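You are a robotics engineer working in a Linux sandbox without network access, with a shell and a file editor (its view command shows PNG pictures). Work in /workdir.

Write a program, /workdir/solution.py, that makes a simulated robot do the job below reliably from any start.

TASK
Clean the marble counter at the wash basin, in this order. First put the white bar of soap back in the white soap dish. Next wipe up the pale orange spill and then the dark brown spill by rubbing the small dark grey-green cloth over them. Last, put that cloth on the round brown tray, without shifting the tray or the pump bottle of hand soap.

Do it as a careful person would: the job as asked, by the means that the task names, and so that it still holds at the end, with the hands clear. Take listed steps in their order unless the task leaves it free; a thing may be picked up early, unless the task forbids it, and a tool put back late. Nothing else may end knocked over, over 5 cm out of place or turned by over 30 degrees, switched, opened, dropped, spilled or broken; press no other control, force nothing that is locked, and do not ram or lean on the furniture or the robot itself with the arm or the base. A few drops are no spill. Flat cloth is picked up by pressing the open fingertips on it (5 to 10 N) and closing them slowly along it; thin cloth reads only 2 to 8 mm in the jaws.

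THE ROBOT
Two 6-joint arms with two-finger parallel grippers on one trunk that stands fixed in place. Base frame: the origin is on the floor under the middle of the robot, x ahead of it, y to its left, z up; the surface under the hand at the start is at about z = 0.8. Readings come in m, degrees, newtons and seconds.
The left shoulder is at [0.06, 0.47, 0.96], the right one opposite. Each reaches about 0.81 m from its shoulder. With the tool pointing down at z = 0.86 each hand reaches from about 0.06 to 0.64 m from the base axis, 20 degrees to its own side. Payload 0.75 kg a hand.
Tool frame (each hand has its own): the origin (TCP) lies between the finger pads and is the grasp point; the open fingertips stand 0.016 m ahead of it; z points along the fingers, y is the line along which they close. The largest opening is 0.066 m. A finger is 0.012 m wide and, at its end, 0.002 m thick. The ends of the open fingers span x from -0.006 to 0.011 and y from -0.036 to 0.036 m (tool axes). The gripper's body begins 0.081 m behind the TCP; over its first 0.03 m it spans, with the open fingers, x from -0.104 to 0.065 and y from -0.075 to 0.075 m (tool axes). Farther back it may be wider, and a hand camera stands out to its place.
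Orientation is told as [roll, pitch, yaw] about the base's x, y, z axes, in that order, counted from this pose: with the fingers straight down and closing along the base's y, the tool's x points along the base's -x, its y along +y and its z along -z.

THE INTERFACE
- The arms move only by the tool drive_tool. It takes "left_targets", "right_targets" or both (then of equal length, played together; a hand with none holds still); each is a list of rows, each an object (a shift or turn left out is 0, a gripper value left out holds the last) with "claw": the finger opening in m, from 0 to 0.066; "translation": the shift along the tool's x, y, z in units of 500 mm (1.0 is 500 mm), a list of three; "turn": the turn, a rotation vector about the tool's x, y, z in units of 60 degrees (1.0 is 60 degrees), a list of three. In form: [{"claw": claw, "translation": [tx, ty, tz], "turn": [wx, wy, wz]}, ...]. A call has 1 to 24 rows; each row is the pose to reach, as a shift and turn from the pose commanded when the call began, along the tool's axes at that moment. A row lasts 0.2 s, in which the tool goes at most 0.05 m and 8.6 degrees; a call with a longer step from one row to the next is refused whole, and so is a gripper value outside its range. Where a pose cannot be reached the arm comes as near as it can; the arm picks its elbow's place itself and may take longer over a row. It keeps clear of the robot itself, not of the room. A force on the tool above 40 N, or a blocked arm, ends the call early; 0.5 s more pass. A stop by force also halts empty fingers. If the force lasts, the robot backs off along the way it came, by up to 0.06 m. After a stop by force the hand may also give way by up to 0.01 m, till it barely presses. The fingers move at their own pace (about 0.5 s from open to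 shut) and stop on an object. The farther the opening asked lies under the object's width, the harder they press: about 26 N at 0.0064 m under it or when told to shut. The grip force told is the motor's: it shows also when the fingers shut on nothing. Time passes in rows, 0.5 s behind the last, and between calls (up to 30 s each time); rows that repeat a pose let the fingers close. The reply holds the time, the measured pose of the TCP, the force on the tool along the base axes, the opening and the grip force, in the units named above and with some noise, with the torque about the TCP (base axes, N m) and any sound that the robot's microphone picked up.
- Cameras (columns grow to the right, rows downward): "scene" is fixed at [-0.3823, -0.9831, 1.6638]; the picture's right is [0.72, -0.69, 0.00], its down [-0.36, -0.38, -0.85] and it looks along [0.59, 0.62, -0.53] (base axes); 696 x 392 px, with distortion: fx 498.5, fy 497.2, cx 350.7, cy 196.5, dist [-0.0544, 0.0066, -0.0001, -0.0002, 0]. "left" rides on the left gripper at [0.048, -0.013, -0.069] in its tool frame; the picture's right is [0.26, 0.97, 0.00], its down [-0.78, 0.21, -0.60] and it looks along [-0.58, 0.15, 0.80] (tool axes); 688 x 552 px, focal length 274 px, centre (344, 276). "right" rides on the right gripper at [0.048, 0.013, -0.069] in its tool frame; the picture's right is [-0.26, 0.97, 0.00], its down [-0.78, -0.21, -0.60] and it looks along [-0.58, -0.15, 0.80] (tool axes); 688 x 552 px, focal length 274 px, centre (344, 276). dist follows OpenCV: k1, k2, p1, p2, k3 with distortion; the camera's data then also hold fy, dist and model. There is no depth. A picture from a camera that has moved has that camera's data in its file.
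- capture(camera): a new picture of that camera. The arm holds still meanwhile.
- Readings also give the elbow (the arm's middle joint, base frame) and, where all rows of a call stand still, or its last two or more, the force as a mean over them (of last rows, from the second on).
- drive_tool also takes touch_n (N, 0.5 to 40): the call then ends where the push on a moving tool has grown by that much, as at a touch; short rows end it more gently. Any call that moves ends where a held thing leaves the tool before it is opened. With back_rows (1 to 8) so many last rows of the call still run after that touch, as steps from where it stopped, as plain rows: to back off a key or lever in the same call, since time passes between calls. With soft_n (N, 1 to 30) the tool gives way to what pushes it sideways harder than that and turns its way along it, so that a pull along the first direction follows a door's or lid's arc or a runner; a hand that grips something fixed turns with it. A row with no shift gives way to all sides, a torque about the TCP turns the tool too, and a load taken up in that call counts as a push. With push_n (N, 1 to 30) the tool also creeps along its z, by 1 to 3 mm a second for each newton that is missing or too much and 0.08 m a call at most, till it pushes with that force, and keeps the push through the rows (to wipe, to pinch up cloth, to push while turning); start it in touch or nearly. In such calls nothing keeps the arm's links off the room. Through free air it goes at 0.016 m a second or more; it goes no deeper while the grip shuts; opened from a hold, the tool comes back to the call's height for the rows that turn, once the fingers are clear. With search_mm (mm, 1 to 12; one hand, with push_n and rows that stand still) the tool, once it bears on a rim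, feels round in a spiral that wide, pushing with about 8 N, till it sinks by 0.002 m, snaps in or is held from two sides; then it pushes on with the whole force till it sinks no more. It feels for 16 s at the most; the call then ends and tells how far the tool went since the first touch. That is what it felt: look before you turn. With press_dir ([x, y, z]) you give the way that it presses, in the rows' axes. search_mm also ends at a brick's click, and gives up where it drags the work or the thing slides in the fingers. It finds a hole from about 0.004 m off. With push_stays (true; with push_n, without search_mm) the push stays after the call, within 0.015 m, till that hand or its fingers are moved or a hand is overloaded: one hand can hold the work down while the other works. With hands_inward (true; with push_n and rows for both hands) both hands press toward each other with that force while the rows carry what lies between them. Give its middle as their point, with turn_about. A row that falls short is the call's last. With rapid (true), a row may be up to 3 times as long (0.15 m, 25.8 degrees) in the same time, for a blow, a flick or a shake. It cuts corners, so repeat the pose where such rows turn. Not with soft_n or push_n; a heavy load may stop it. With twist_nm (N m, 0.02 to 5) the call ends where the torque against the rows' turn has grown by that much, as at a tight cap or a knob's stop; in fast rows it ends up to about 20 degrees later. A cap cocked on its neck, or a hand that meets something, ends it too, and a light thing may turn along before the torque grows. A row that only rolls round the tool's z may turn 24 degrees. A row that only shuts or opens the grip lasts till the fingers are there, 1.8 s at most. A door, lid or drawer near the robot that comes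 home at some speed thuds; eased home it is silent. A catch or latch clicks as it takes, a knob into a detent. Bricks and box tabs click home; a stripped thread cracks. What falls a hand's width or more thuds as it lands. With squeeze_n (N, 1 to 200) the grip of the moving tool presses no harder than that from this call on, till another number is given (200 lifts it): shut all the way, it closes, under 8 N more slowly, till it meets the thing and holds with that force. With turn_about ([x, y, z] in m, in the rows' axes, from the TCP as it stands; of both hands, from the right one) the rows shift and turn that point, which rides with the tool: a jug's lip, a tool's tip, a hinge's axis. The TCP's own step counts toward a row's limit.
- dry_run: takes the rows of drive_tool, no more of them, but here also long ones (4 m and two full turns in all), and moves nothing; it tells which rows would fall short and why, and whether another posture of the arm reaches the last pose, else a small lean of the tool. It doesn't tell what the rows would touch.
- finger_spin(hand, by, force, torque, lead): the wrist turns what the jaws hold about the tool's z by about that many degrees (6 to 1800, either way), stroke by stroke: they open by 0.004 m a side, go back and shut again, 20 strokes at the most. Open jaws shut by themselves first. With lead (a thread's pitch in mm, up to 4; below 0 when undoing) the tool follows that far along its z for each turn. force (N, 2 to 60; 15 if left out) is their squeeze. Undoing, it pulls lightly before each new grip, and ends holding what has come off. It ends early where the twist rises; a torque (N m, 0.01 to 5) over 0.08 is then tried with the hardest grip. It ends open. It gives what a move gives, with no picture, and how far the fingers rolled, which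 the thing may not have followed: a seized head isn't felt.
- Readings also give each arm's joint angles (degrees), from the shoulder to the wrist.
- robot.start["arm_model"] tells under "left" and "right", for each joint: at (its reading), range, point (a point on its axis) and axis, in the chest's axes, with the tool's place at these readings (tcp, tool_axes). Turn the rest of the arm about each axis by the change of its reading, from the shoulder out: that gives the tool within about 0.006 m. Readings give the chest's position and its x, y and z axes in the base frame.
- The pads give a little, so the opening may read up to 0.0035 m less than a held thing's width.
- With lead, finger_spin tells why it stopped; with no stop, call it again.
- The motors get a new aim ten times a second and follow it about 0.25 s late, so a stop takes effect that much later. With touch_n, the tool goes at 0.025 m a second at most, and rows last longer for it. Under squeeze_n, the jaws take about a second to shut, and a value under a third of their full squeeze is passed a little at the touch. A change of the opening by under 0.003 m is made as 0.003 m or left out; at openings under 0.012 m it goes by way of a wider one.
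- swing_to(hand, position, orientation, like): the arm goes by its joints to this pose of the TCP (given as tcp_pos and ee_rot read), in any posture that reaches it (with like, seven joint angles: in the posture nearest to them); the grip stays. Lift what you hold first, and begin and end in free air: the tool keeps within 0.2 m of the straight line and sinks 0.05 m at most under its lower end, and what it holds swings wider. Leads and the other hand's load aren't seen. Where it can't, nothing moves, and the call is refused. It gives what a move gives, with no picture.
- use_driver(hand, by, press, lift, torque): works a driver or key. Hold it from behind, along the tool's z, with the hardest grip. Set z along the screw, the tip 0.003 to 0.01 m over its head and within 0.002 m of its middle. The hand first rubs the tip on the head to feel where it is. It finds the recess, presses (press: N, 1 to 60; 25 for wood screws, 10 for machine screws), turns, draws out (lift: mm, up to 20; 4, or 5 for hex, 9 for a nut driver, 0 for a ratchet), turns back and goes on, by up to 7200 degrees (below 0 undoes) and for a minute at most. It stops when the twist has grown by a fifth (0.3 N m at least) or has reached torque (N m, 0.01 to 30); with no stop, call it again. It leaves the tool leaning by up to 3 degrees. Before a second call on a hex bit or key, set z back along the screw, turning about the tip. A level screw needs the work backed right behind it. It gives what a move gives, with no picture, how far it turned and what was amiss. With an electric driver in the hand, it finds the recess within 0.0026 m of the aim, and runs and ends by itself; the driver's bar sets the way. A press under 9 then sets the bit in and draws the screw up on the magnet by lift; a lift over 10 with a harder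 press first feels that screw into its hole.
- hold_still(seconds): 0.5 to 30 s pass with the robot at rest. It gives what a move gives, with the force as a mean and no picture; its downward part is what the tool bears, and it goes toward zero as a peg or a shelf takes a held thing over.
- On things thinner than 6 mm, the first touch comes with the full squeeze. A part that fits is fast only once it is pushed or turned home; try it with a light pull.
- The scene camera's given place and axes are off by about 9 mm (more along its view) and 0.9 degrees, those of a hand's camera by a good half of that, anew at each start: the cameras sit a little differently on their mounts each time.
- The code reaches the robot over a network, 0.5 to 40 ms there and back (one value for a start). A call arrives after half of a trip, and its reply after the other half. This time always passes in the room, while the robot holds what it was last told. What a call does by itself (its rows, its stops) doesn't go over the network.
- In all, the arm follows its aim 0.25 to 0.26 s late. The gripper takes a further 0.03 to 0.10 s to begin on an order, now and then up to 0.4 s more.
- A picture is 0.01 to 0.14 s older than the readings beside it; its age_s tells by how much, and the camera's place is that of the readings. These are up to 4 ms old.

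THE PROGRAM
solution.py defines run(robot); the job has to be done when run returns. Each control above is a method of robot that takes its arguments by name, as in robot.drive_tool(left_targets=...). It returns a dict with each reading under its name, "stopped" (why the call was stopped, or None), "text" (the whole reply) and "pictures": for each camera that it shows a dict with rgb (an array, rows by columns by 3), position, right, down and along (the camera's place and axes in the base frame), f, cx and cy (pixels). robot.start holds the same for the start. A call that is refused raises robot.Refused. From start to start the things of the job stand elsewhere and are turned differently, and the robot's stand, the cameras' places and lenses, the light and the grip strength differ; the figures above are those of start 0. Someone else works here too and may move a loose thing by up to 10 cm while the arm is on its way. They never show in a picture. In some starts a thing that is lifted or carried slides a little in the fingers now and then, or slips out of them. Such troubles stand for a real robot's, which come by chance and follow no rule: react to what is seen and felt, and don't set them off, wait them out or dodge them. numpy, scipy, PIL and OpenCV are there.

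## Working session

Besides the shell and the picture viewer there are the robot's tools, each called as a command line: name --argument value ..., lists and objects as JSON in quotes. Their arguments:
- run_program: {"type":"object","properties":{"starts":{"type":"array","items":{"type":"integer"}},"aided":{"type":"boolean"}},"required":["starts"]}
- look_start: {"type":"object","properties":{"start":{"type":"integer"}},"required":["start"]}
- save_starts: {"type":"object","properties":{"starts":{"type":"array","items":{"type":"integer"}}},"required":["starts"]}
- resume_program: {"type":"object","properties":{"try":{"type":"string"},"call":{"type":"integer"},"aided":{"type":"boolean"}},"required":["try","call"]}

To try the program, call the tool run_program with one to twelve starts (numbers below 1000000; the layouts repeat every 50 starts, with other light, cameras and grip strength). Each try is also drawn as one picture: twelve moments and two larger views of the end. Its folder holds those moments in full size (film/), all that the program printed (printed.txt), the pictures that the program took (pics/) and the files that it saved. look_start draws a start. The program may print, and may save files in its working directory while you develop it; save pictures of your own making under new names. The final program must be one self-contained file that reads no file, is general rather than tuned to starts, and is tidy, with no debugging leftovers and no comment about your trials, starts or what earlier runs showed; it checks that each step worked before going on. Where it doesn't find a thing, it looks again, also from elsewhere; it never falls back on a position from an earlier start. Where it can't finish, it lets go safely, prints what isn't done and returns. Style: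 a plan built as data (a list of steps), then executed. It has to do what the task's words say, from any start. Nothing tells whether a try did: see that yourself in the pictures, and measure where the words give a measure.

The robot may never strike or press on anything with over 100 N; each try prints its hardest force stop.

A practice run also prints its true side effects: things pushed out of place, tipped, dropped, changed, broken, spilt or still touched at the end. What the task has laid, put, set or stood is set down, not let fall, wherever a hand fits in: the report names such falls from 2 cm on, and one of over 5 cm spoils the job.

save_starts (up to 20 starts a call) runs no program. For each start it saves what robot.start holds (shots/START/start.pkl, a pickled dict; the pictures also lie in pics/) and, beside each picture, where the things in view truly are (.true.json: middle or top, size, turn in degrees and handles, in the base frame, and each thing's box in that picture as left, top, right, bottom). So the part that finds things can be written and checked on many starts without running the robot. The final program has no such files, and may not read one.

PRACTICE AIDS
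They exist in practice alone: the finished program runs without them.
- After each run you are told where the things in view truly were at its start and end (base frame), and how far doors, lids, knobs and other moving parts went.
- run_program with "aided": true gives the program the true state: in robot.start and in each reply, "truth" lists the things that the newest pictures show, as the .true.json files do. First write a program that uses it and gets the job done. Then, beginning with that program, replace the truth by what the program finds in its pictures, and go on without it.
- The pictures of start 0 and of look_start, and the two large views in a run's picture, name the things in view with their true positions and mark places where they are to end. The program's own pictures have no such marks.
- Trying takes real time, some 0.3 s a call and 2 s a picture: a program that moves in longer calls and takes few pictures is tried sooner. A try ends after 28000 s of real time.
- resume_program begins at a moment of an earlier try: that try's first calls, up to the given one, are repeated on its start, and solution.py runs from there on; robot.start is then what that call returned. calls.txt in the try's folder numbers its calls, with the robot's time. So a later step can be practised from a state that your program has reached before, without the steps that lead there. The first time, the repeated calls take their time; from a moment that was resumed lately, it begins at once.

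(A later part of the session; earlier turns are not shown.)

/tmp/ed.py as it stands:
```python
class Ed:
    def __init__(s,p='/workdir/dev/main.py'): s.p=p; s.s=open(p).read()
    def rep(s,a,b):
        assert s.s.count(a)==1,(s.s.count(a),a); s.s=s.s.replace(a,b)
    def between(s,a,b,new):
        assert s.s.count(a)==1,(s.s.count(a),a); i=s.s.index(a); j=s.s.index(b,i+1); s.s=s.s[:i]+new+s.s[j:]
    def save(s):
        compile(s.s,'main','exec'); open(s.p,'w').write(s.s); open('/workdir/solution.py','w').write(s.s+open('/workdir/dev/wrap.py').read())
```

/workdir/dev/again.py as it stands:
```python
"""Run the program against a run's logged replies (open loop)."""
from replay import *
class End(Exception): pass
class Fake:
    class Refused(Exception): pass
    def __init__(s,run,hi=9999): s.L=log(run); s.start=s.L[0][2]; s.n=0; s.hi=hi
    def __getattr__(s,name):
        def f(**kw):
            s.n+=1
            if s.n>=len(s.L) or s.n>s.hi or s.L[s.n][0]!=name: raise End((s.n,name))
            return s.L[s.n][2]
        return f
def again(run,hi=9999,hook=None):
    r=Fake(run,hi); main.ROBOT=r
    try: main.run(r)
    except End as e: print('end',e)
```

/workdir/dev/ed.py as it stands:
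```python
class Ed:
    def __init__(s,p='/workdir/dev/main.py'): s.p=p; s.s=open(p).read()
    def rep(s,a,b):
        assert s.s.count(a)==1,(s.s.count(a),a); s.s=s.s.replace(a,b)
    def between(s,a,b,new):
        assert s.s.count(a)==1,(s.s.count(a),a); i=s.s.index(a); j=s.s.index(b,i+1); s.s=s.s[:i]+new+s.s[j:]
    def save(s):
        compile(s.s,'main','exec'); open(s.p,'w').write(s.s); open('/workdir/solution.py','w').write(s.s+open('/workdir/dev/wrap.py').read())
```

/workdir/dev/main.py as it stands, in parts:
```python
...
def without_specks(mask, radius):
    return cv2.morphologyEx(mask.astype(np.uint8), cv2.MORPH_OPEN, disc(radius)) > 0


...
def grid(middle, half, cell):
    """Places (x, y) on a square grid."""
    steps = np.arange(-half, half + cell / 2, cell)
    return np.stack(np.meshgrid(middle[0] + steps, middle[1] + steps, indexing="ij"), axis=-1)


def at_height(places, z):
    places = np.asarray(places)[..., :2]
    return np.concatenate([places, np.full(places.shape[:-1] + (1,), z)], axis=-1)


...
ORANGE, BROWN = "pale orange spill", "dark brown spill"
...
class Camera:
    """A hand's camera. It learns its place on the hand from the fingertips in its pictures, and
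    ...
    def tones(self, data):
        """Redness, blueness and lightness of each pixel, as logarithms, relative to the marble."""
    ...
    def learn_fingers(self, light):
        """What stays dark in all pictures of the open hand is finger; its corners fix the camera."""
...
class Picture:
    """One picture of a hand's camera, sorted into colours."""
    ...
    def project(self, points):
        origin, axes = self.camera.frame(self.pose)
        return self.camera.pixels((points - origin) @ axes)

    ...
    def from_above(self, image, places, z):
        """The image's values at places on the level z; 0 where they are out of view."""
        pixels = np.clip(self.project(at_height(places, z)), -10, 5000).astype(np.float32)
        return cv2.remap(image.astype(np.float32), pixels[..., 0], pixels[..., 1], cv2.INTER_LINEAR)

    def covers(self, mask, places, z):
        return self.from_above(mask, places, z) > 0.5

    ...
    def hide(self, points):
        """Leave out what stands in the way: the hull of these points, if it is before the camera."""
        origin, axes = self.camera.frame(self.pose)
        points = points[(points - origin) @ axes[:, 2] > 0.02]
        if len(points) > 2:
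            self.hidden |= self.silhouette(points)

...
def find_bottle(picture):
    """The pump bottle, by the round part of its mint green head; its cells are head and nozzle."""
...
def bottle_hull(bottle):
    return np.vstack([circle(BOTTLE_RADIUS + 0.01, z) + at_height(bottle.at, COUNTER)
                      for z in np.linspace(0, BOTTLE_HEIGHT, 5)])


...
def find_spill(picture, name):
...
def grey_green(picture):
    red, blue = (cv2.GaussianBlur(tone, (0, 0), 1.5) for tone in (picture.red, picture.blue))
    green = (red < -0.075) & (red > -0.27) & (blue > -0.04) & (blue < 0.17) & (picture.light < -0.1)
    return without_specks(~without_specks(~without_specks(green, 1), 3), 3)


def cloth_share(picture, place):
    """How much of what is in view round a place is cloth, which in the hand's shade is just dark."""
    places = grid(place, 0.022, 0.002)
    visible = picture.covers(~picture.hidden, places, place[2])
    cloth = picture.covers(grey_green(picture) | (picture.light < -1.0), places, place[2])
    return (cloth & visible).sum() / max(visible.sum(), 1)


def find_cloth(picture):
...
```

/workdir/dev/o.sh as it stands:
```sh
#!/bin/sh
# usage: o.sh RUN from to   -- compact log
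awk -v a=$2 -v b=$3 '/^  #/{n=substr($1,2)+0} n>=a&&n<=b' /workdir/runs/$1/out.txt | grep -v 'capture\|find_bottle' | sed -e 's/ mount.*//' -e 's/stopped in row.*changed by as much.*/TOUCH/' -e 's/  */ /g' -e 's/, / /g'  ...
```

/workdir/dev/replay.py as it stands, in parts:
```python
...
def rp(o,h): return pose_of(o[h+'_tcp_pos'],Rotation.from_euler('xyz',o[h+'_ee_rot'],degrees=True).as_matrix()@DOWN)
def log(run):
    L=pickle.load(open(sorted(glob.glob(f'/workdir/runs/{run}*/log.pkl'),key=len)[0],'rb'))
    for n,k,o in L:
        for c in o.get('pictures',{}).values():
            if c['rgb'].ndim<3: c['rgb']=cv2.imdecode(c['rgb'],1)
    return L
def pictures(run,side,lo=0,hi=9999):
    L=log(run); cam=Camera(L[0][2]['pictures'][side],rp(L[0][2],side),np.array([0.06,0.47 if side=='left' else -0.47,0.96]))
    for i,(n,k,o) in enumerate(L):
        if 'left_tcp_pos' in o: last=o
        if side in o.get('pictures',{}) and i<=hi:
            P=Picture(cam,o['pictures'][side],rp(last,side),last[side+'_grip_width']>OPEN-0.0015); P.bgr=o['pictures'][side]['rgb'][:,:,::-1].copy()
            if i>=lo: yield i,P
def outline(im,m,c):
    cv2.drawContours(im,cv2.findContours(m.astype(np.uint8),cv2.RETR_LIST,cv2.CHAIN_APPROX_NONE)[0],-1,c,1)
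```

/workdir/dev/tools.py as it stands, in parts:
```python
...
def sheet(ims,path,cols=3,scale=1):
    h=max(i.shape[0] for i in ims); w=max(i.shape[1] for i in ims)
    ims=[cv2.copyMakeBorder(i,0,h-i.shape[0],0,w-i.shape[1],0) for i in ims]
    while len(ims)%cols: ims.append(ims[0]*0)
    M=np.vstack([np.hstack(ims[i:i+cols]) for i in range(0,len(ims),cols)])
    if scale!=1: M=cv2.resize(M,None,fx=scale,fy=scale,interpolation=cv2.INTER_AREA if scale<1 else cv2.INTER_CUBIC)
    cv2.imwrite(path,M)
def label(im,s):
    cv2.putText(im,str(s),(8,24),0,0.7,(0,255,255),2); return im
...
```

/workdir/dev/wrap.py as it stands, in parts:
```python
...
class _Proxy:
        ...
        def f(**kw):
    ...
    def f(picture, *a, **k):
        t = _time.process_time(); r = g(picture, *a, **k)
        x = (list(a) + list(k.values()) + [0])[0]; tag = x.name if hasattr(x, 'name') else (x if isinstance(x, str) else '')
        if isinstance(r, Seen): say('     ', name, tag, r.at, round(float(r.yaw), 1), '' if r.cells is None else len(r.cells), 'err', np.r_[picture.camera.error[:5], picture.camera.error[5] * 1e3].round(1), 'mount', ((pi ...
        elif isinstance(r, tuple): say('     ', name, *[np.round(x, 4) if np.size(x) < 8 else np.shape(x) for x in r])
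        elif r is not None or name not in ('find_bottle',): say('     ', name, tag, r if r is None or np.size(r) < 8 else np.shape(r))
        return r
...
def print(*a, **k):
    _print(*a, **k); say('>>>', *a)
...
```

```bash
cd /workdir; dev/o.sh 015_start18 108 140; dev/o.sh 015_start18 178 196
```

```text
 #108 t196.4 drive l 3 [0.3212 0.0704 0.8383] [-0.2 0.4 -59.0] F [1.1 -0.2 5.8] w 0.0656 
 #109 t198.1 drive l 6 [0.3197 0.0719 0.9255] [-0.3 2.9 -59.1] F [0.9 0.1 -8.8] w 0.0656 
 #110 t199.6 drive l 5 [0.3165 0.0759 1.0737] [-0.3 1.8 -59.3] F [-6.3 9.6 -8.2] w 0.0656 
 #111 t201.9 drive l 9 [0.375 0.3893 1.0798] [-0.1 16.6 -14.3] F [16.1 -5.7 4.0] w 0.0656 
 find_cloth None
 #113 t203.7 drive r 5 [0.269 -0.0355 1.0869] [-0.3 -12.9 64.3] F [-8.2 -18.0 -11.1] w 0.066 
 find_cloth [0.3242 0.079 0.812 ] 0.0 1126 err [ 0.1 -0.4 -2.8 1.1 0.8 1.1]
 #115 t206.2 drive r 8 [0.2922 -0.3029 1.1475] [0.1 -12.6 36.1] F [9.1 7.4 8.4] w 0.066 
 find_solid tray [ 0.3791 -0.223 0.824 ] -0.0 err [ 0.1 -0.4 -2.8 1.1 0.8 1.1]
 #117 t208.6 drive r 8 [0.2711 -0.0323 1.0863] [-0.1 -12.8 64.1] F [-7.9 -19.8 -10.7] w 0.066 
 find_cloth [0.3242 0.0787 0.812 ] 0.0 1056 err [ 0.1 -0.4 -2.8 1.1 0.8 1.1]
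 #119 t210.2 drive r 4 [0.29 0.0084 0.985] [0.2 -25.9 62.0] F [2.5 3.5 6.2] w 0.066 
 find_cloth [0.3225 0.083 0.812 ] 0.0 1141 err [ 0.1 -0.4 -2.9 1.1 0.8 1.1]
 #121 t211.6 drive r 3 [0.3004 0.0354 0.91] [0.1 -24.4 62.0] F [-7.2 -16.8 -0.2] w 0.066 
 find_cloth [0.3345 0.108 0.812 ] 0.0 853 err [ 0.1 -0.4 -2.8 1.1 0.7 0.8]
 #123 t212.8 drive r 2 [0.3138 0.0647 0.9153] [0.3 -25.7 61.8] F [-9.5 -19.8 -2.3] w 0.066 
 find_cloth None
 #125 t213.8 drive r 2 [0.309 0.0561 0.9264] [0.2 -24.0 62.2] F [6.8 13.5 -3.3] w 0.066 
 find_cloth None
>>> put the cloth on the tray: the cloth isnt where it was seen
 #127 t215.4 drive r 5 [0.3042 0.045 1.0701] [0.3 -23.8 61.9] F [-2.9 -7.9 -8.7] w 0.066 
 #128 t217.7 drive r 9 [0.2856 -0.2948 1.1462] [0.0 -12.7 37.9] F [7.0 7.5 6.6] w 0.066 
 find_solid tray [ 0.3793 -0.2229 0.824 ] 0.3 err [ 0.2 -0.4 -2.9 1.1 0.7 0.8]
 #130 t220.2 drive r 8 [0.2709 -0.033 1.0867] [0.0 -12.7 64.2] F [-7.3 -18.2 -11.4] w 0.066 
 find_cloth [0.3236 0.0771 0.812 ] 0.0 1096 err [ 0.2 -0.5 -2.9 1.2 0.7 0.7]
 #132 t221.9 drive r 4 [0.2896 0.0073 0.9858] [0.2 -25.7 61.7] F [2.4 3.5 6.4] w 0.066 
 find_cloth [0.3229 0.0818 0.812 ] 0.0 1150 err [ 0.2 -0.5 -2.9 1.2 0.7 0.6]
 #134 t223.2 drive r 3 [0.3003 0.0329 0.9095] [0.3 -24.3 61.9] F [-7.3 -15.9 0.5] w 0.066 
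 find_cloth [0.3347 0.1074 0.812 ] 0.0 875 err [ 0.3 -0.5 -2.8 1.2 0.6 0. ]
 #136 t224.4 drive r 2 [0.314 0.0647 0.9162] [0.3 -25.4 61.9] F [-9.3 -20.4 -2.7] w 0.066 
 find_cloth None
 #138 t225.4 drive r 2 [0.3096 0.056 0.9267] [0.2 -24.0 61.9] F [9.4 19.0 -2.0] w 0.066 
 find_cloth None
>>> put the cloth on the tray: the cloth isnt where it was seen
 #140 t227.1 drive r 5 [0.305 0.0446 1.0671] [0.1 -23.6 61.9] F [-2.3 -6.4 -8.4] w 0.066 
 #178 t263.8 drive r 8 [0.3089 -0.2699 1.1457] [-0.1 -12.6 39.0] F [9.1 8.6 8.1] w 0.066 
 find_solid tray [ 0.3947 -0.2007 0.824 ] -1.3 err [ -0.3 -1.3 -2.6 2. -3.5 -14.3]
 #180 t266.3 drive r 8 [0.2781 -0.0088 1.0859] [0.1 -12.6 64.5] F [-10.2 -20.7 -12.9] w 0.066 
 find_cloth [0.3257 0.0966 0.812 ] 0.0 1147 err [ -0.3 -1.3 -2.7 2. -3.5 -15.1]
 #182 t268.0 drive r 4 [0.2922 0.0263 1.0008] [-1.6 -20.8 63.0] F [1.5 4.3 7.0] w 0.066 
 find_cloth [0.3203 0.0883 0.812 ] 0.0 1105 err [ -0.4 -1.2 -2.9 1.9 -3.2 -16.9]
 #184 t269.4 drive r 3 [0.2989 0.0437 0.935] [-1.4 -20.9 63.0] F [2.8 5.1 6.6] w 0.066 
 find_cloth None
 #186 t270.4 drive r 2 [0.2947 0.0337 0.9391] [-1.5 -19.0 62.8] F [8.4 19.5 -0.9] w 0.066 
 find_cloth [0.3178 0.0833 0.812 ] 0.0 977 err [ -0.4 -1. -3. 1.9 -2.7 -18. ]
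 #188 t272.2 drive r 5 [0.3113 0.0729 0.8798] [-0.7 -22.1 62.0] F [-8.6 -17.1 1.1] w 0.066 
 #189 t273.6 drive r 8 {touch_n: 6} [0.3132 0.0735 0.8683] [-1.1 -21.6 62.3] F [-0.5 -3.0 -4.2] w 0.066 TOUCH
 #190 t274.6 drive r 4 {touch_n: 9} [0.3134 0.0736 0.869] [-1.2 -21.6 62.3] F [2.2 3.2 1.6] w 0.066 TOUCH
 #191 t276.1 drive r 4 {touch_n: 12} [0.3146 0.0761 0.8577] [-1.3 -21.7 62.4] F [4.3 10.2 -2.2] w 0.066 TOUCH
 cloth_share 0.667296786389414
 #193 t279.1 drive r 12 {push_n: 8} [0.315 0.0776 0.8349] [-1.2 -22.3 62.6] F [2.5 4.7 5.7] w 0.066 
 #194 t285.2 drive r 16 {push_n: 8} [0.3164 0.0819 0.8267] [-0.9 -24.0 62.6] F [-4.3 -9.2 12.0] w 0.0192 
 #195 t286.6 drive r 4 [0.313 0.071 0.8557] [-1.5 -19.8 62.6] F [-1.0 -2.6 -8.5] w 0.0188 
 #196 t287.7 drive r 3 [0.3144 0.0732 0.8991] [-1.5 -19.7 62.5] F [-0.5 -3.2 -8.7] w 0.0188 
```

```bash
cd /workdir; cat > /tmp/v.py <<'EOF'
from replay import *
ims=[]
for i,P in pictures('015_start18','right',112,192):
    if i in (112,118,120,122,124,192):
        im=np.clip(P.bgr*1.6,0,255).astype(np.uint8); outline(im,grey_green(P),(0,0,255)); outline(im,P.hidden,(0,255,0))
        ims.append(label(im[:420,60:620].copy(),str(i)))
        pts=P.project(at_height(grid([0.323,0.08],0.012,0.004),0.815)).reshape(-1,2).astype(int)
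        print(i,[np.percentile(t[pts[:,1],pts[:,0]],[10,50,90]).round(2) for t in (P.red,P.blue,P.light)], P.bgr[pts[:,1],pts[:,0]].mean(0))
sheet(ims,'/workdir/viz/a.png',cols=3,scale=0.9)
EOF
dev/py /tmp/v.py
```

```text
112 [array([-0.11, -0.08, -0.05]), array([-0.08, -0.05,  0.  ]), array([-1.13, -0.92, -0.79])] [28.2245 45.8776 53.3878]
118 [array([-0.12, -0.08, -0.06]), array([-0.02,  0.  ,  0.02]), array([-0.93, -0.69, -0.47])] [34.551  53.449  62.0204]
120 [array([-0.1 , -0.08, -0.06]), array([-0.04,  0.  ,  0.03]), array([-0.87, -0.75, -0.58])] [35.8571 55.2245 64.7347]
122 [array([-0.1 , -0.07, -0.06]), array([-0.04, -0.  ,  0.02]), array([-0.88, -0.77, -0.59])] [33.     51.7143 60.4694]
124 [array([-0.09, -0.07, -0.06]), array([-0.04, -0.01,  0.03]), array([-0.95, -0.79, -0.69])] [32.0408 50.3265 59.6531]
192 [array([-0.07, -0.04, -0.03]), array([-0.14, -0.1 , -0.07]), array([-1.19, -1.12, -1.01])] [18.1224 32.9796 40.3673]
```

View /workdir/viz/a.png

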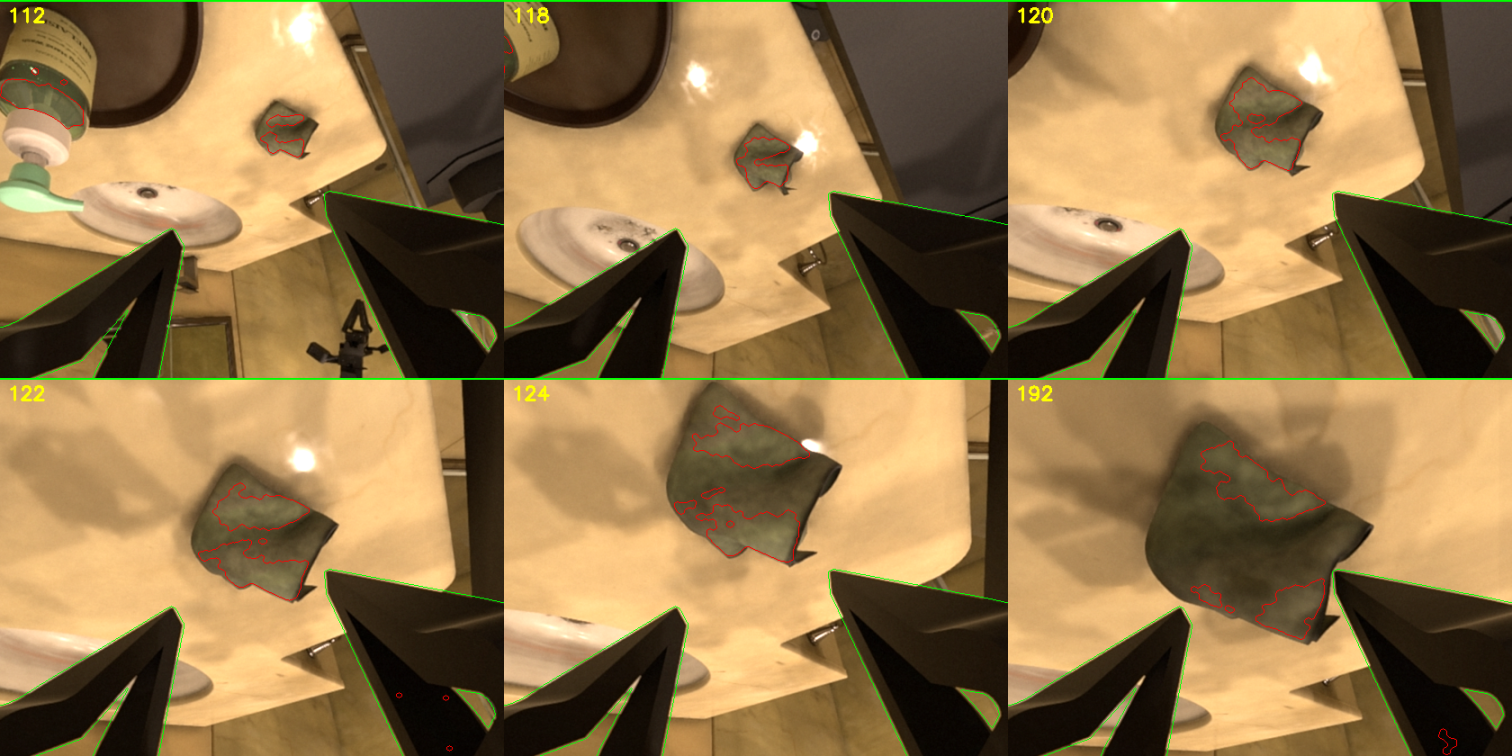

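```bash
cd /workdir; cat > dev/clothpics.py <<'EOF'
"""Cache the pictures in which the cloth was looked for."""
from replay import *
import re,sys,os
out=[]
for run in sys.argv[1:]:
    n=0; ids={'left':{},'right':{}}; err={}
    for l in open(f'/workdir/runs/{run}/out.txt'):
        m=re.match(r'  #(\d+) (\w+)( right| left)?',l)
        if m: n=int(m[1]); cam=(m[3] or '').strip()
        if 'err [' in l: err[cam]=np.array([float(x) for x in l.split('err [')[1].split(']')[0].split()])*[1,1,1,1,1,1e-3]
        if 'find_cloth' in l or 'cloth_share' in l: ids[cam][n]=(l.split()[0],err.get(cam,np.zeros(6)),l.strip()[:50])
    for side in ids:
        for i,P in pictures(run,side,0,140 if run=='015_start18' else 999):
            if i in ids[side]:
                import copy
                P.camera=copy.copy(P.camera); P.camera.error=ids[side][i][1]; P.camera.sightings=[]; P.camera.brightest=None; P.camera.fingers=None
                b=find_bottle(P)
                if b: P.hide(bottle_hull(b))
                for k in ('red','blue','light'): setattr(P,k,getattr(P,k).astype(np.float16))
                out.append((run,side,i,ids[side][i][0],ids[side][i][2],P))
    os.makedirs('/tmp/cp',exist_ok=True); pickle.dump(out,open(f'/tmp/cp/{run}.pkl','wb')); out=[]
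EOF
export OMP_NUM_THREADS=1; df -h /tmp | tail -1; (dev/py dev/clothpics.py $(cd runs; ls -d 015_*) > /tmp/r1.txt 2>&1 & dev/py dev/clothpics.py $(cd runs; ls -d 014_* | grep -v 18) > /tmp/r2.txt 2>&1; wait); cat /tmp/r1.txt /tmp/r2.txt; du -sh /tmp/cp
```

```text
/dev/vda        252G  3.5G   78G   5% /
1.3G	/tmp/cp
```

```bash
cd /workdir; cat > dev/cp.py <<'EOF'
from replay import *
def load(run):
    for r in pickle.load(open(f'/tmp/cp/{run}.pkl','rb')):
        P=r[-1]
        for k in ('red','blue','light'): setattr(P,k,getattr(P,k).astype(np.float32))
        yield r
RUNS=sorted(f.split('/')[-1][:-4] for f in glob.glob('/tmp/cp/*.pkl'))
EOF
cat > /tmp/v.py <<'EOF'
from cp import *
# tones inside the cloth (hull of green blob) and in a ring round it
for run in RUNS:
    R=[r for r in load(run) if r[3]=='find_cloth' and '[' in r[4]]
    sel=[[r for r in R if r[1]=='left'][-1],[r for r in R if r[1]=='right'][-2],R[-1]]
    s=run[4:].ljust(8)
    for _,side,i,_,t,P in sel:
        at=np.array([float(x) for x in t.split('[')[1].split(']')[0].split()])
        pl=grid(at,0.11,0.002); d=norm(pl-at[:2],axis=-1)
        red,blue,light=(P.from_above(cv2.GaussianBlur(x,(0,0),1.5),pl,0.812) for x in (P.red,P.blue,P.light))
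        vis=P.covers(~P.hidden,pl,0.812)
        a=(d<0.03)&vis; b=(d>0.075)&vis&(light<-0.3)
        s+=' | r %.2f %.2f l %.2f %.2f b %.2f'%(*np.percentile(red[a],[50,95]),*np.percentile(light[a],[50,95]),np.percentile(blue[a],5))
        s+=' out r %.2f'%(np.percentile(red[b],10) if b.any() else 9)
    print(s)
EOF
dev/py /tmp/v.py
```

```text
start12  | r -0.14 -0.12 l -0.47 -0.37 b 0.01 out r -0.07 | r -0.09 -0.08 l -0.67 -0.48 b -0.05 out r -0.07 | r -0.09 -0.08 l -0.54 -0.44 b 0.03 out r -0.02
start14  | r -0.14 -0.13 l -0.45 -0.37 b 0.04 out r -0.01 | r -0.13 -0.09 l -0.62 -0.43 b -0.03 out r -0.00 | r -0.14 -0.13 l -0.52 -0.34 b -0.00 out r -0.03
start16  | r -0.14 -0.13 l -0.45 -0.36 b 0.04 out r -0.00 | r -0.13 -0.10 l -0.58 -0.42 b -0.01 out r -0.09 | r -0.13 -0.09 l -0.58 -0.41 b 0.00 out r -0.02
start17  | r -0.14 -0.13 l -0.47 -0.36 b 0.03 out r -0.02 | r -0.13 -0.08 l -0.60 -0.38 b -0.05 out r -0.06 | r -0.12 -0.08 l -0.65 -0.44 b -0.01 out r -0.02
start2   | r -0.14 -0.13 l -0.43 -0.34 b 0.04 out r 0.01 | r -0.14 -0.12 l -0.63 -0.42 b -0.02 out r -0.00 | r -0.14 -0.12 l -0.54 -0.40 b 0.03 out r -0.02
start4   | r -0.14 -0.13 l -0.42 -0.33 b 0.06 out r -0.08 | r -0.10 -0.04 l -0.63 -0.37 b -0.08 out r -0.03 | r -0.12 -0.08 l -0.73 -0.51 b -0.02 out r -0.02
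start5   | r -0.14 -0.13 l -0.42 -0.34 b 0.05 out r -0.05 | r -0.10 -0.09 l -0.67 -0.51 b -0.01 out r -0.02 | r -0.10 -0.08 l -0.68 -0.47 b 0.01 out r -0.04
start50  | r -0.14 -0.13 l -0.49 -0.40 b 0.02 out r -0.01 | r -0.12 -0.08 l -0.64 -0.38 b -0.05 out r 0.01 | r -0.09 -0.08 l -0.62 -0.46 b -0.02 out r -0.02
start69  | r -0.14 -0.13 l -0.49 -0.40 b -0.00 out r -0.07 | r -0.09 -0.08 l -0.66 -0.44 b -0.01 out r -0.04 | r -0.09 -0.08 l -0.62 -0.51 b 0.03 out r -0.02
start8   | r -0.14 -0.13 l -0.47 -0.36 b 0.04 out r -0.03 | r -0.13 -0.09 l -0.58 -0.40 b -0.05 out r -0.04 | r -0.13 -0.08 l -0.53 -0.37 b -0.01 out r -0.03
start9   | r -0.14 -0.13 l -0.46 -0.36 b 0.01 out r -0.04 | r -0.13 -0.09 l -0.66 -0.43 b -0.04 out r 0.00 | r -0.14 -0.13 l -0.52 -0.39 b 0.00 out r -0.00
start18  | r -0.14 -0.13 l -0.48 -0.38 b 0.04 out r -0.01 | r -0.09 -0.06 l -0.67 -0.45 b -0.05 out r 9.00 | r -0.08 -0.01 l -0.54 -0.04 b -0.02 out r -0.07
start5   | r -0.14 -0.13 l -0.42 -0.34 b 0.06 out r -0.06 | r -0.09 -0.07 l -0.66 -0.45 b -0.07 out r -0.04 | r -0.10 -0.08 l -0.63 -0.43 b 0.01 out r -0.03
start51  | r -0.14 -0.13 l -0.46 -0.37 b 0.04 out r 0.01 | r -0.11 -0.07 l -0.76 -0.45 b -0.05 out r -0.01 | r -0.13 -0.08 l -0.51 -0.34 b -0.01 out r -0.02
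start53  | r -0.14 -0.13 l -0.43 -0.35 b 0.05 out r -0.04 | r -0.09 -0.07 l -0.67 -0.46 b -0.03 out r -0.02 | r -0.09 -0.07 l -0.75 -0.54 b -0.05 out r -0.01
start55  | r -0.14 -0.13 l -0.44 -0.35 b 0.06 out r -0.09 | r -0.09 -0.08 l -0.77 -0.58 b -0.06 out r -0.04 | r -0.10 -0.08 l -0.78 -0.56 b -0.01 out r -0.03
start56  | r -0.15 -0.13 l -0.43 -0.35 b 0.04 out r -0.01 | r -0.13 -0.09 l -0.72 -0.46 b -0.05 out r -0.01 | r -0.13 -0.08 l -0.61 -0.43 b -0.01 out r -0.03
start57  | r -0.14 -0.13 l -0.43 -0.33 b 0.03 out r -0.01 | r -0.13 -0.11 l -0.64 -0.44 b -0.04 out r -0.05 | r -0.13 -0.09 l -0.51 -0.38 b 0.00 out r -0.01
start60  | r -0.14 -0.13 l -0.42 -0.33 b 0.04 out r -0.01 | r -0.09 -0.07 l -0.71 -0.47 b -0.05 out r -0.02 | r -0.10 -0.07 l -0.50 -0.35 b -0.01 out r -0.01
start61  | r -0.14 -0.13 l -0.36 -0.24 b 0.06 out r -0.11 | r -0.14 -0.10 l -0.78 -0.59 b -0.03 out r -0.09 | r -0.13 -0.09 l -0.51 -0.37 b -0.00 out r -0.04
start63  | r -0.14 -0.13 l -0.40 -0.29 b 0.04 out r 0.01 | r -0.10 -0.08 l -0.74 -0.54 b -0.10 out r 9.00 | r -0.10 -0.08 l -0.61 -0.42 b -0.02 out r -0.03
start65  | r -0.14 -0.13 l -0.40 -0.32 b 0.06 out r -0.08 | r -0.09 -0.07 l -0.75 -0.48 b -0.04 out r -0.02 | r -0.09 -0.08 l -0.66 -0.49 b -0.00 out r -0.02
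start68  | r -0.14 -0.13 l -0.47 -0.37 b 0.04 out r -0.01 | r -0.09 -0.07 l -0.69 -0.44 b -0.05 out r -0.01 | r -0.09 -0.08 l -0.61 -0.39 b 0.01 out r -0.03
```

```bash
cd /workdir; cat > /tmp/e1.py <<'EOF'
from ed import Ed
e=Ed()
e.between('''def grey_green(picture):''','''def cloth_share''','''def grey_green(picture):
    """The cloth's colour; where it is soiled or folded it is darker and less green."""
    red, blue, light = (cv2.GaussianBlur(tone, (0, 0), 1.5) for tone in (picture.red, picture.blue, picture.light))
    green = (red < np.interp(light, [-0.6, -0.3], [-0.045, -0.075])) & (red > -0.27) & (light < -0.1)
    green &= (blue > 0.1 * light - 0.04) & (blue < 0.17)
    return without_specks(~without_specks(~without_specks(green, 1), 3), 3)


''')
e.save()
EOF
dev/py /tmp/e1.py; cat > /tmp/v.py <<'EOF'
from cp import *
ims=[]
for run in RUNS:
    A=list(load(run)); R=[r for r in A if r[3]=='find_cloth']
    s=run[4:].ljust(8)
    for _,side,i,_,t,P in R[:12]:
        P.landmark=lambda n,p,b:p
        c=find_cloth(P)
        old=np.array([float(x) for x in t.split('[')[1].split(']')[0].split()]) if '[' in t else None
        s+=' | '+side[0]+('  none' if c is None else ' %4d'%len(c.cells)+(' new' if old is None else ' %2.0f'%(1e3*norm(c.at-old))))
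    s+='  share '+' '.join('%.2f'%cloth_share(r[-1],np.array([float(x) for x in [q for q in A if q[1]==r[1] and q[2]<r[2] and '[' in q[4]][-1][4].split('[')[1].split(']')[0].split()])) for r in A if r[3]=='cloth_share')
    print(s)
    for _,side,i,_,t,P in [[r for r in R if r[1]=='right'][-2],R[-1]]:
        c=find_cloth(P)
        if c is None: continue
        pl=grid(c.at,0.11,0.0012)
        im=np.dstack([P.from_above(P.bgr[...,k],pl,0.812) for k in range(3)]); im=np.clip(im*230/np.percentile(im,98),0,255).astype(np.uint8)
        outline(im,P.covers(grey_green(P)&~P.hidden,pl,0.812),(0,0,255)); ims.append(label(im,run[9:]))
sheet(ims,'/workdir/viz/a.png',cols=8,scale=1)
EOF
dev/py /tmp/v.py
```

```text
start12  | l 2695  2 | l 2674  1 | l 2782  2 | r 1818  4 | r 1686  1 | r 1862  3 | r 2041  2 | r 2095  1  share 1.00 1.00
start14  | l 2649  2 | l 2528  2 | l 2604  2 | r 1878  2 | r 1655  1 | r 1785  1 | r 1856  1 | r 2035  2  share 1.00 1.00
start16  | l 2596  2 | l 2492  2 | l 2553  2 | r 2161  2 | r 1822  0 | r 2148  1 | r 2458  1 | r 1976  2  share 1.00 1.00
start17  | l 2752  1 | l 2690  2 | l 2749  2 | r 1927  4 | r 1778  0 | r 1898  3 | r 2107  4 | r 2004  1  share 1.00 1.00
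start2   | l 2685  3 | l 2545  1 | l 2626  2 | r 2058  1 | r 1947  0 | r 2086  0 | r 2165  0 | r 2268  1  share 1.00 1.00
start4   | l 2701  3 | l 2757  2 | l 2971  3 | r 1696 new | r 1540  3 | r 1534  3 | r 1642 18 | r 1672 19 | r 2034  2  share 1.00 0.99
start5   | l 2950  3 | l 2795  2 | l 2929  2 | r 2160  7 | r 1842  3 | r 2013  3 | r 2205 15 | r 1869  3  share 1.00 1.00
start50  | l 2645  2 | l 2684  1 | l 2796  2 | r 1864  3 | r 1592  1 | r 1894  1 | r 2093  2 | r 2037  3  share 1.00 1.00
start69  | l 2733  3 | l 2672  1 | l 2764  2 | r 1774  0 | r 1658  1 | r 1741  0 | r 1825  0 | r 1926  0  share 1.00 1.00
start8   | l 2698  2 | l 2598  2 | l 2650  2 | r 1988  2 | r 1743  1 | r 2006  2 | r 2183  3 | r 2112  1  share 1.00 1.00
start9   | l 2705  2 | l 2613  1 | l 2660  2 | r 1763  3 | r 1657  1 | r 1782  2 | r 1876  2 | r 2043  1  share 1.00 1.00
start18  | l 2719  2 | l 2527  1 | l 2656  2 | r 1684 new | r 1563  4 | r 1551  5 | r 1709  4 | r 1998 25 | r 1790 new | r 1780 new | r 1568  3 | r 1729  4  share 1.00
start5   | l 2971  3 | l 2761  2 | l 2941  2 | r 1784  5 | r 1654  4 | r 1827  4 | r 1979  5 | r 2017  0  share 1.00 1.00
start51  | l 2711  3 | l 2459  2 | l 2480  2 | r 1899  4 | r 1734  1 | r 1846  2 | r 2025  3 | r 2203  1  share 1.00 1.00
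start53  | l 2747  3 | l 2667  2 | l 2829  2 | r 1814  4 | r 1636  2 | r 1821  2 | r 2038  3 | r 1878  2  share 1.00 1.00
start55  | l 2941  2 | l 2853  2 | l 3025  2 | r 1996  7 | r 1743  0 | r 1948  2 | r 2158  5 | r 1975  1  share 1.00 1.00
start56  | l 2698  2 | l 2574  1 | l 2615  2 | r 1893  3 | r 1674  1 | r 1824  3 | r 1948  3 | r 2096  2  share 1.00 1.00
start57  | l 2664  1 | l 2562  2 | l 2616  2 | r 1915  4 | r 1640  1 | r 1906  2 | r 2111  3 | r 1883  1  share 1.00 1.00
start60  | l 2557  1 | l 2594  2 | l 2663  2 | r 2007  5 | r 1814  3 | r 1986  2 | r 2284  4 | r 2200  3  share 1.00 1.00
start61  | l 2831  3 | l 2813  2 | l 3017  3 | r 1911  6 | r 1862  4 | r 1995  4 | r 2313 24 | r 2468 23 | r 2029  1  share 1.00 1.00
start63  | l 2670  2 | l 2486  2 | l 2507  2 | r 1848 new | r 1671  4 | r 1648  5 | r 1787  3 | r 2069  4 | r 1899  1  share 1.00 1.00
start65  | l 2783  3 | l 2841  2 | l 3035  3 | r 1681  6 | r 1617  3 | r 1703  4 | r 1835  4 | r 2008  1  share 1.00 1.00
start68  | l 2811  2 | l 2588  1 | l 2703  2 | r 1885  4 | r 1643  3 | r 1839  3 | r 2041  3 | r 1994  0  share 1.00 1.00
```

View /workdir/viz/a.png

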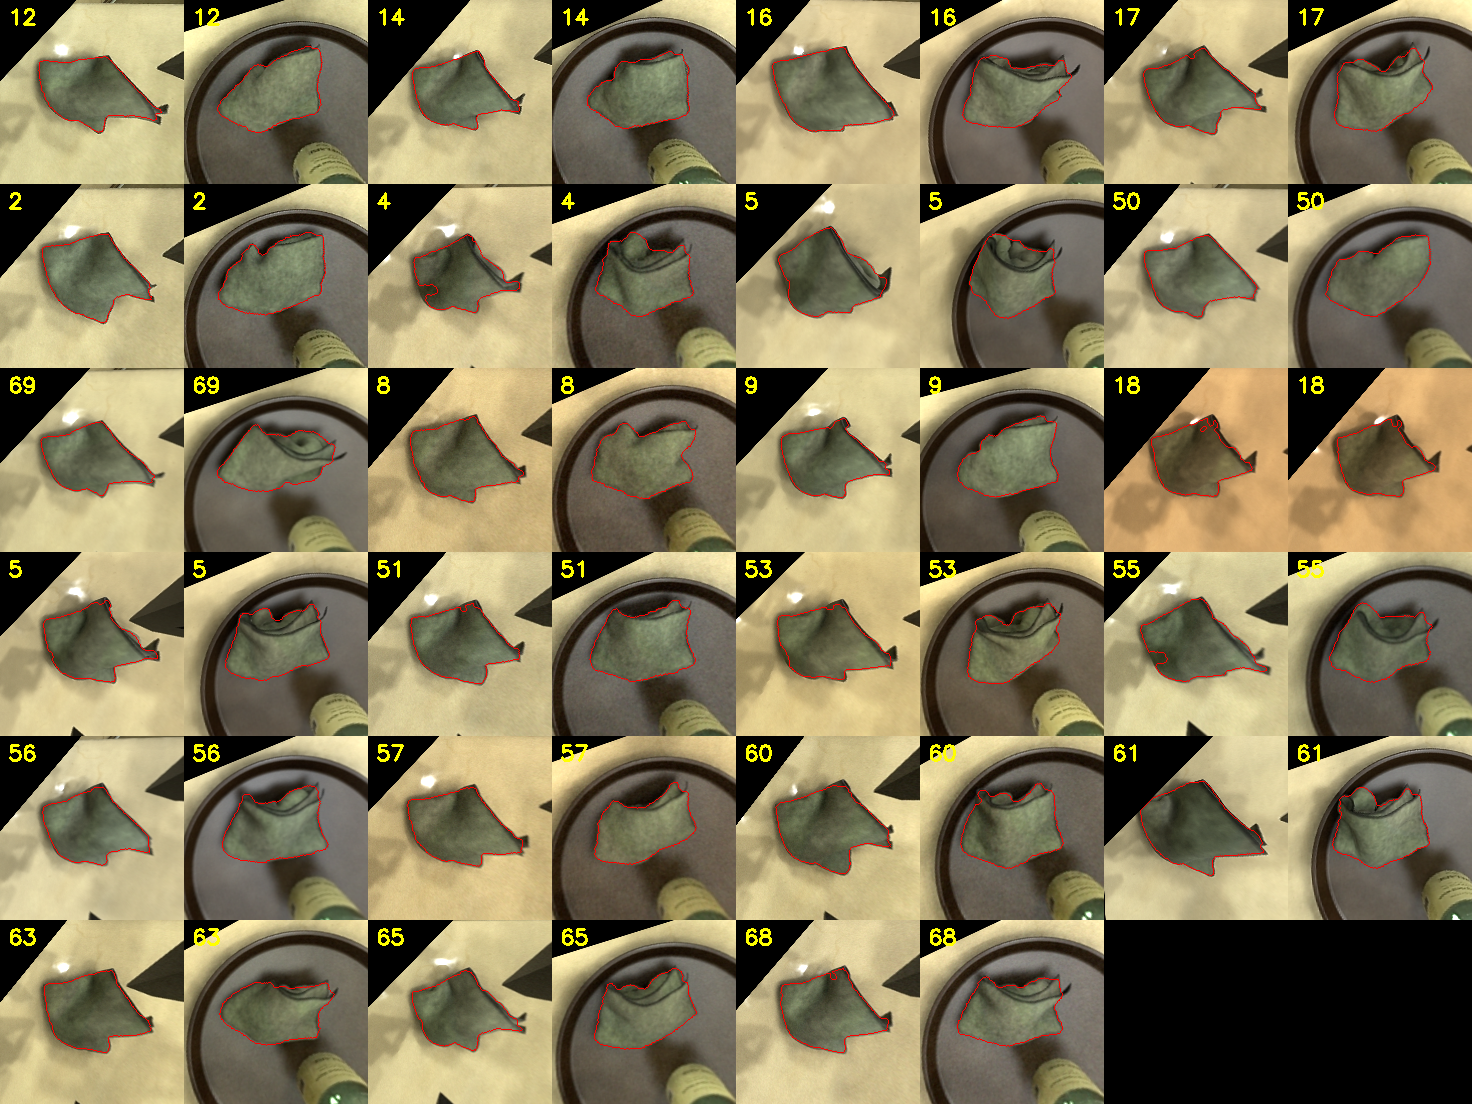

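```bash
cd /workdir; cat > /tmp/v.py <<'EOF'
from again import *
import sys,re,io,contextlib
orig=main.Picture.landmark; fc=main.find_cloth
for run in sys.argv[1:]:
    hi=[int(m) for m in re.findall(r'#(\d+) capture left\n +cloth_share',open(f'/workdir/runs/{run}/out.txt').read())][0]
    L=log(run)
    s=run[4:].ljust(8)
    for mode in (0,1):
        got=[]
        def f(p):
            r=fc(p); got.append(r.at[:2] if r else None); return r
        main.find_cloth=f
        main.Picture.landmark=orig if mode==0 else (lambda self,n,p,b: p if n=='cloth' else orig(self,n,p,b))
        # left camera only
        cam=Camera(L[0][2]['pictures']['left'],rp(L[0][2],'left'),np.array([0.06,0.47,0.96]))
        cam.learn_fingers(cam.tones(L[0][2]['pictures']['left'])[0][...,2])
        for i,(n,k,o) in enumerate(L[:hi]):
            if 'left_tcp_pos' in o: last=o
            if n=='capture' and k['camera']=='left':
                P=Picture(cam,o['pictures']['left'],rp(last,'left'),True)
                if i<25:
                    for nm in (ORANGE,BROWN): find_spill(P,nm)
                else: f(P)
        t=np.array([0.695,0.461])+np.round((got[-1]-[0.695,0.461])/0.05)*0.05
        s+='  |'+' '.join(str(((g-t)*1e3).round().astype(int)) for g in got if g is not None)
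    print(s,flush=True)
EOF
export OMP_NUM_THREADS=1; (dev/py /tmp/v.py $(cd runs; ls -d 015_*) > /tmp/r1.txt 2>&1 & dev/py /tmp/v.py $(cd runs; ls -d 014_* | grep -v 18) > /tmp/r2.txt 2>&1; wait); cat /tmp/r1.txt /tmp/r2.txt
```

```text
start18   |[1 4] [-4  6] [-1  2]  |[1 4] [-3  8] [-1  4]
start5    |[13  4] [-2 -1] [ 1 -4]  |[13  4] [-1  3] [2 1]
start51   |[-5  7] [-7  4] [-6  3]  |[-5  7] [-7  5] [-6  3]
start53   |[-1  2] [-3  6] [0 3]  |[-1  2] [-3  7] [0 4]
start55   |[8 3] [-1 -2] [ 1 -4]  |[8 3] [-1  1] [ 2 -2]
start56   |[-7  0] [-4  8] [-3  7]  |[-7  0] [-4  7] [-3  7]
start57   |[0 2] [-3  2] [-3  0]  |[0 2] [-3  2] [-2  0]
start60   |[-20   0] [-5  3] [-1  5]  |[-20   0] [-6 -2] [-3  0]
start61   |[4 0] [0 1] [ 3 -1]  |[4 0] [0 2] [3 0]
start63   |[-7 -1] [-9  3] [-7  3]  |[-7 -1] [-9  4] [-7  3]
start65   |[3 4] [ 2 -2] [ 4 -4]  |[3 4] [ 2 -2] [ 4 -4]
start68   |[5 3] [-5  5] [-2  2]  |[5 3] [-4  9] [-2  5]
start12   |[-2  0] [1 1] [2 3]  |[-2  0] [1 1] [1 3]
start14   |[-17  29] [-6  5] [-3  4]  |[-17  29] [-9  5] [-6  4]
start16   |[-11   5] [-6  7] [-4  7]  |[-11   5] [-7  6] [-5  6]
start17   |[-2  1] [0 1] [0 1]  |[-2  1] [0 1] [0 0]
start2    |[-3  1] [-5  1] [-2 -2]  |[-3  1] [-5  1] [-2 -2]
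start4    |[-5 -1] [-1 -5] [ 2 -7]  |[-5 -1] [-1 -6] [ 2 -7]
start5    |[13  4] [-1  0] [ 2 -3]  |[13  4] [-1  3] [2 1]
start50   |[-10  -1] [0 5] [2 6]  |[-10  -1] [-1  2] [1 3]
start69   |[ 1 -1] [1 2] [3 4]  |[ 1 -1] [1 3] [3 5]
start8    |[-5  1] [-3  7] [0 8]  |[-5  1] [-3  7] [0 7]
start9    |[-2  3] [-2  4] [-1  4]  |[-2  3] [-2  4] [-1  4]
```

```bash
cd /workdir; cat > /tmp/v2.py <<'EOF'
from replay import *
import sys
for run in sys.argv[1:]:
    s=run[4:].ljust(8); n=0
    for side in ('left','right'):
        for i,P in pictures(run,side,0,150):
            if not (P.hidden[2:-2,2:-2]==P.camera.fingers[2:-2,2:-2]).all(): continue
            b=find_bottle(P)
            if b: P.hide(bottle_hull(b))
            P.landmark=lambda n,p,b:p
            c=find_cloth(P); n+=1
            if c is None: continue
            home=c.at[0]>0.62 and c.at[1]>0.33 and c.at[1]<0.6 and c.at[0]<0.82
            late=i>100 and 0.27<c.at[0]<0.43 and -0.34<c.at[1]<0.17
            if not(home or late): s+=f' {side[0]}{i}{c.at[:2].round(2)}{len(c.cells)}'
    print(s,n,flush=True)
EOF
export OMP_NUM_THREADS=1; (dev/py /tmp/v2.py $(cd runs; ls -d 015_*) > /tmp/r3.txt 2>&1 & dev/py /tmp/v2.py $(cd runs; ls -d 014_* | grep -v 18) > /tmp/r4.txt 2>&1; wait); cat /tmp/r3.txt /tmp/r4.txt
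```

```text
start18  r0[ 0.45 -0.16]889 r29[ 0.93 -0.95]1443 r86[ 0.48 -0.19]1337 r103[ 0.48 -0.19]1349 45
start5   r52[ 0.58 -0.21]1731 r84[0.36 0.22]1938 r103[ 0.58 -0.21]1705 32
start51  r22[ 0.92 -0.92]1927 r83[0.28 0.24]2732 r100[ 0.48 -0.2 ]1394 30
start53  r23[ 0.95 -0.85]1404 r84[ 0.52 -0.19]1220 r101[ 0.52 -0.19]1224 30
start55  r24[ 0.98 -0.77]926 r56[ 0.58 -0.2 ]1729 r89[0.36 0.24]2569 r108[ 0.58 -0.2 ]1704 32
start56  l6[ 0.44 -0.28]1563 r31[ 0.93 -0.92]1899 r57[ 0.51 -0.2 ]1528 r89[0.27 0.2 ]2365 r106[ 0.51 -0.2 ]1511 34
start57  l3[ 0.48 -0.31]1510 r23[ 0.9  -0.95]1556 34
start60  r48[ 0.51 -0.12]1645 r80[ 0.51 -0.12]1645 r97[ 0.51 -0.12]1655 30
start61  l3[ 0.5  -0.27]1734 r63[ 0.58 -0.13]1720 r96[0.29 0.28]1992 r113[ 0.58 -0.13]1672 36
start63  r50[ 0.49 -0.14]1415 r82[ 0.49 -0.14]1440 r99[ 0.49 -0.14]1437 31
start65  r27[ 0.99 -0.9 ]1806 r54[ 0.56 -0.2 ]1471 r86[0.31 0.23]2463 r103[ 0.56 -0.2 ]1460 32
start68  r27[ 0.93 -0.94]2050 r83[0.29 0.26]2689 32
start12  r0[ 0.44 -0.19]1205 r23[ 0.93 -0.94]1503 r40[ 0.46 -0.17]1330 r63[ 0.49 -0.24]1440 r96[ 0.49 -0.24]1431 r113[ 0.49 -0.24]1407 34
start14  r25[ 0.91 -0.33]2542 r84[0.27 0.22]2820 31
start16  r25[ 0.91 -0.93]1576 31
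start17  l4[ 0.48 -0.3 ]1748 r29[ 0.9 -0.9]1788 33
start2   l3[ 0.46 -0.28]1607 l5[ 0.44 -0.27]1522 r24[ 0.9  -0.86]1507 r95[0.27 0.22]2968 35
start4   l4[ 0.56 -0.31]1841 r27[ 0.96 -0.91]1494 r52[ 0.55 -0.21]1448 r85[0.31 0.2 ]2316 r102[0.45 0.25]2423 33
start5   r96[ 0.59 -0.19]1750 r129[0.36 0.25]2847 r146[ 0.59 -0.19]1745 38
start50  r25[ 0.98 -0.91]2026 r52[ 0.5  -0.17]1618 r85[ 0.5  -0.17]1551 r102[ 0.5  -0.17]1568 31
start69  r20[ 0.43 -0.2 ]972 r31[ 0.43 -0.2 ]955 r54[ 0.49 -0.26]1365 r87[0.27 0.13]2635 r104[0.4  0.19]2674 33
start8   l4[ 0.46 -0.29]1714 r27[ 0.96 -0.92]2135 32
start9   l8[ 0.51 -0.35]1872 r27[ 0.96 -0.94]1692 r56[ 0.51 -0.24]1472 r89[0.26 0.16]2666 r106[ 0.51 -0.24]1495 34
```

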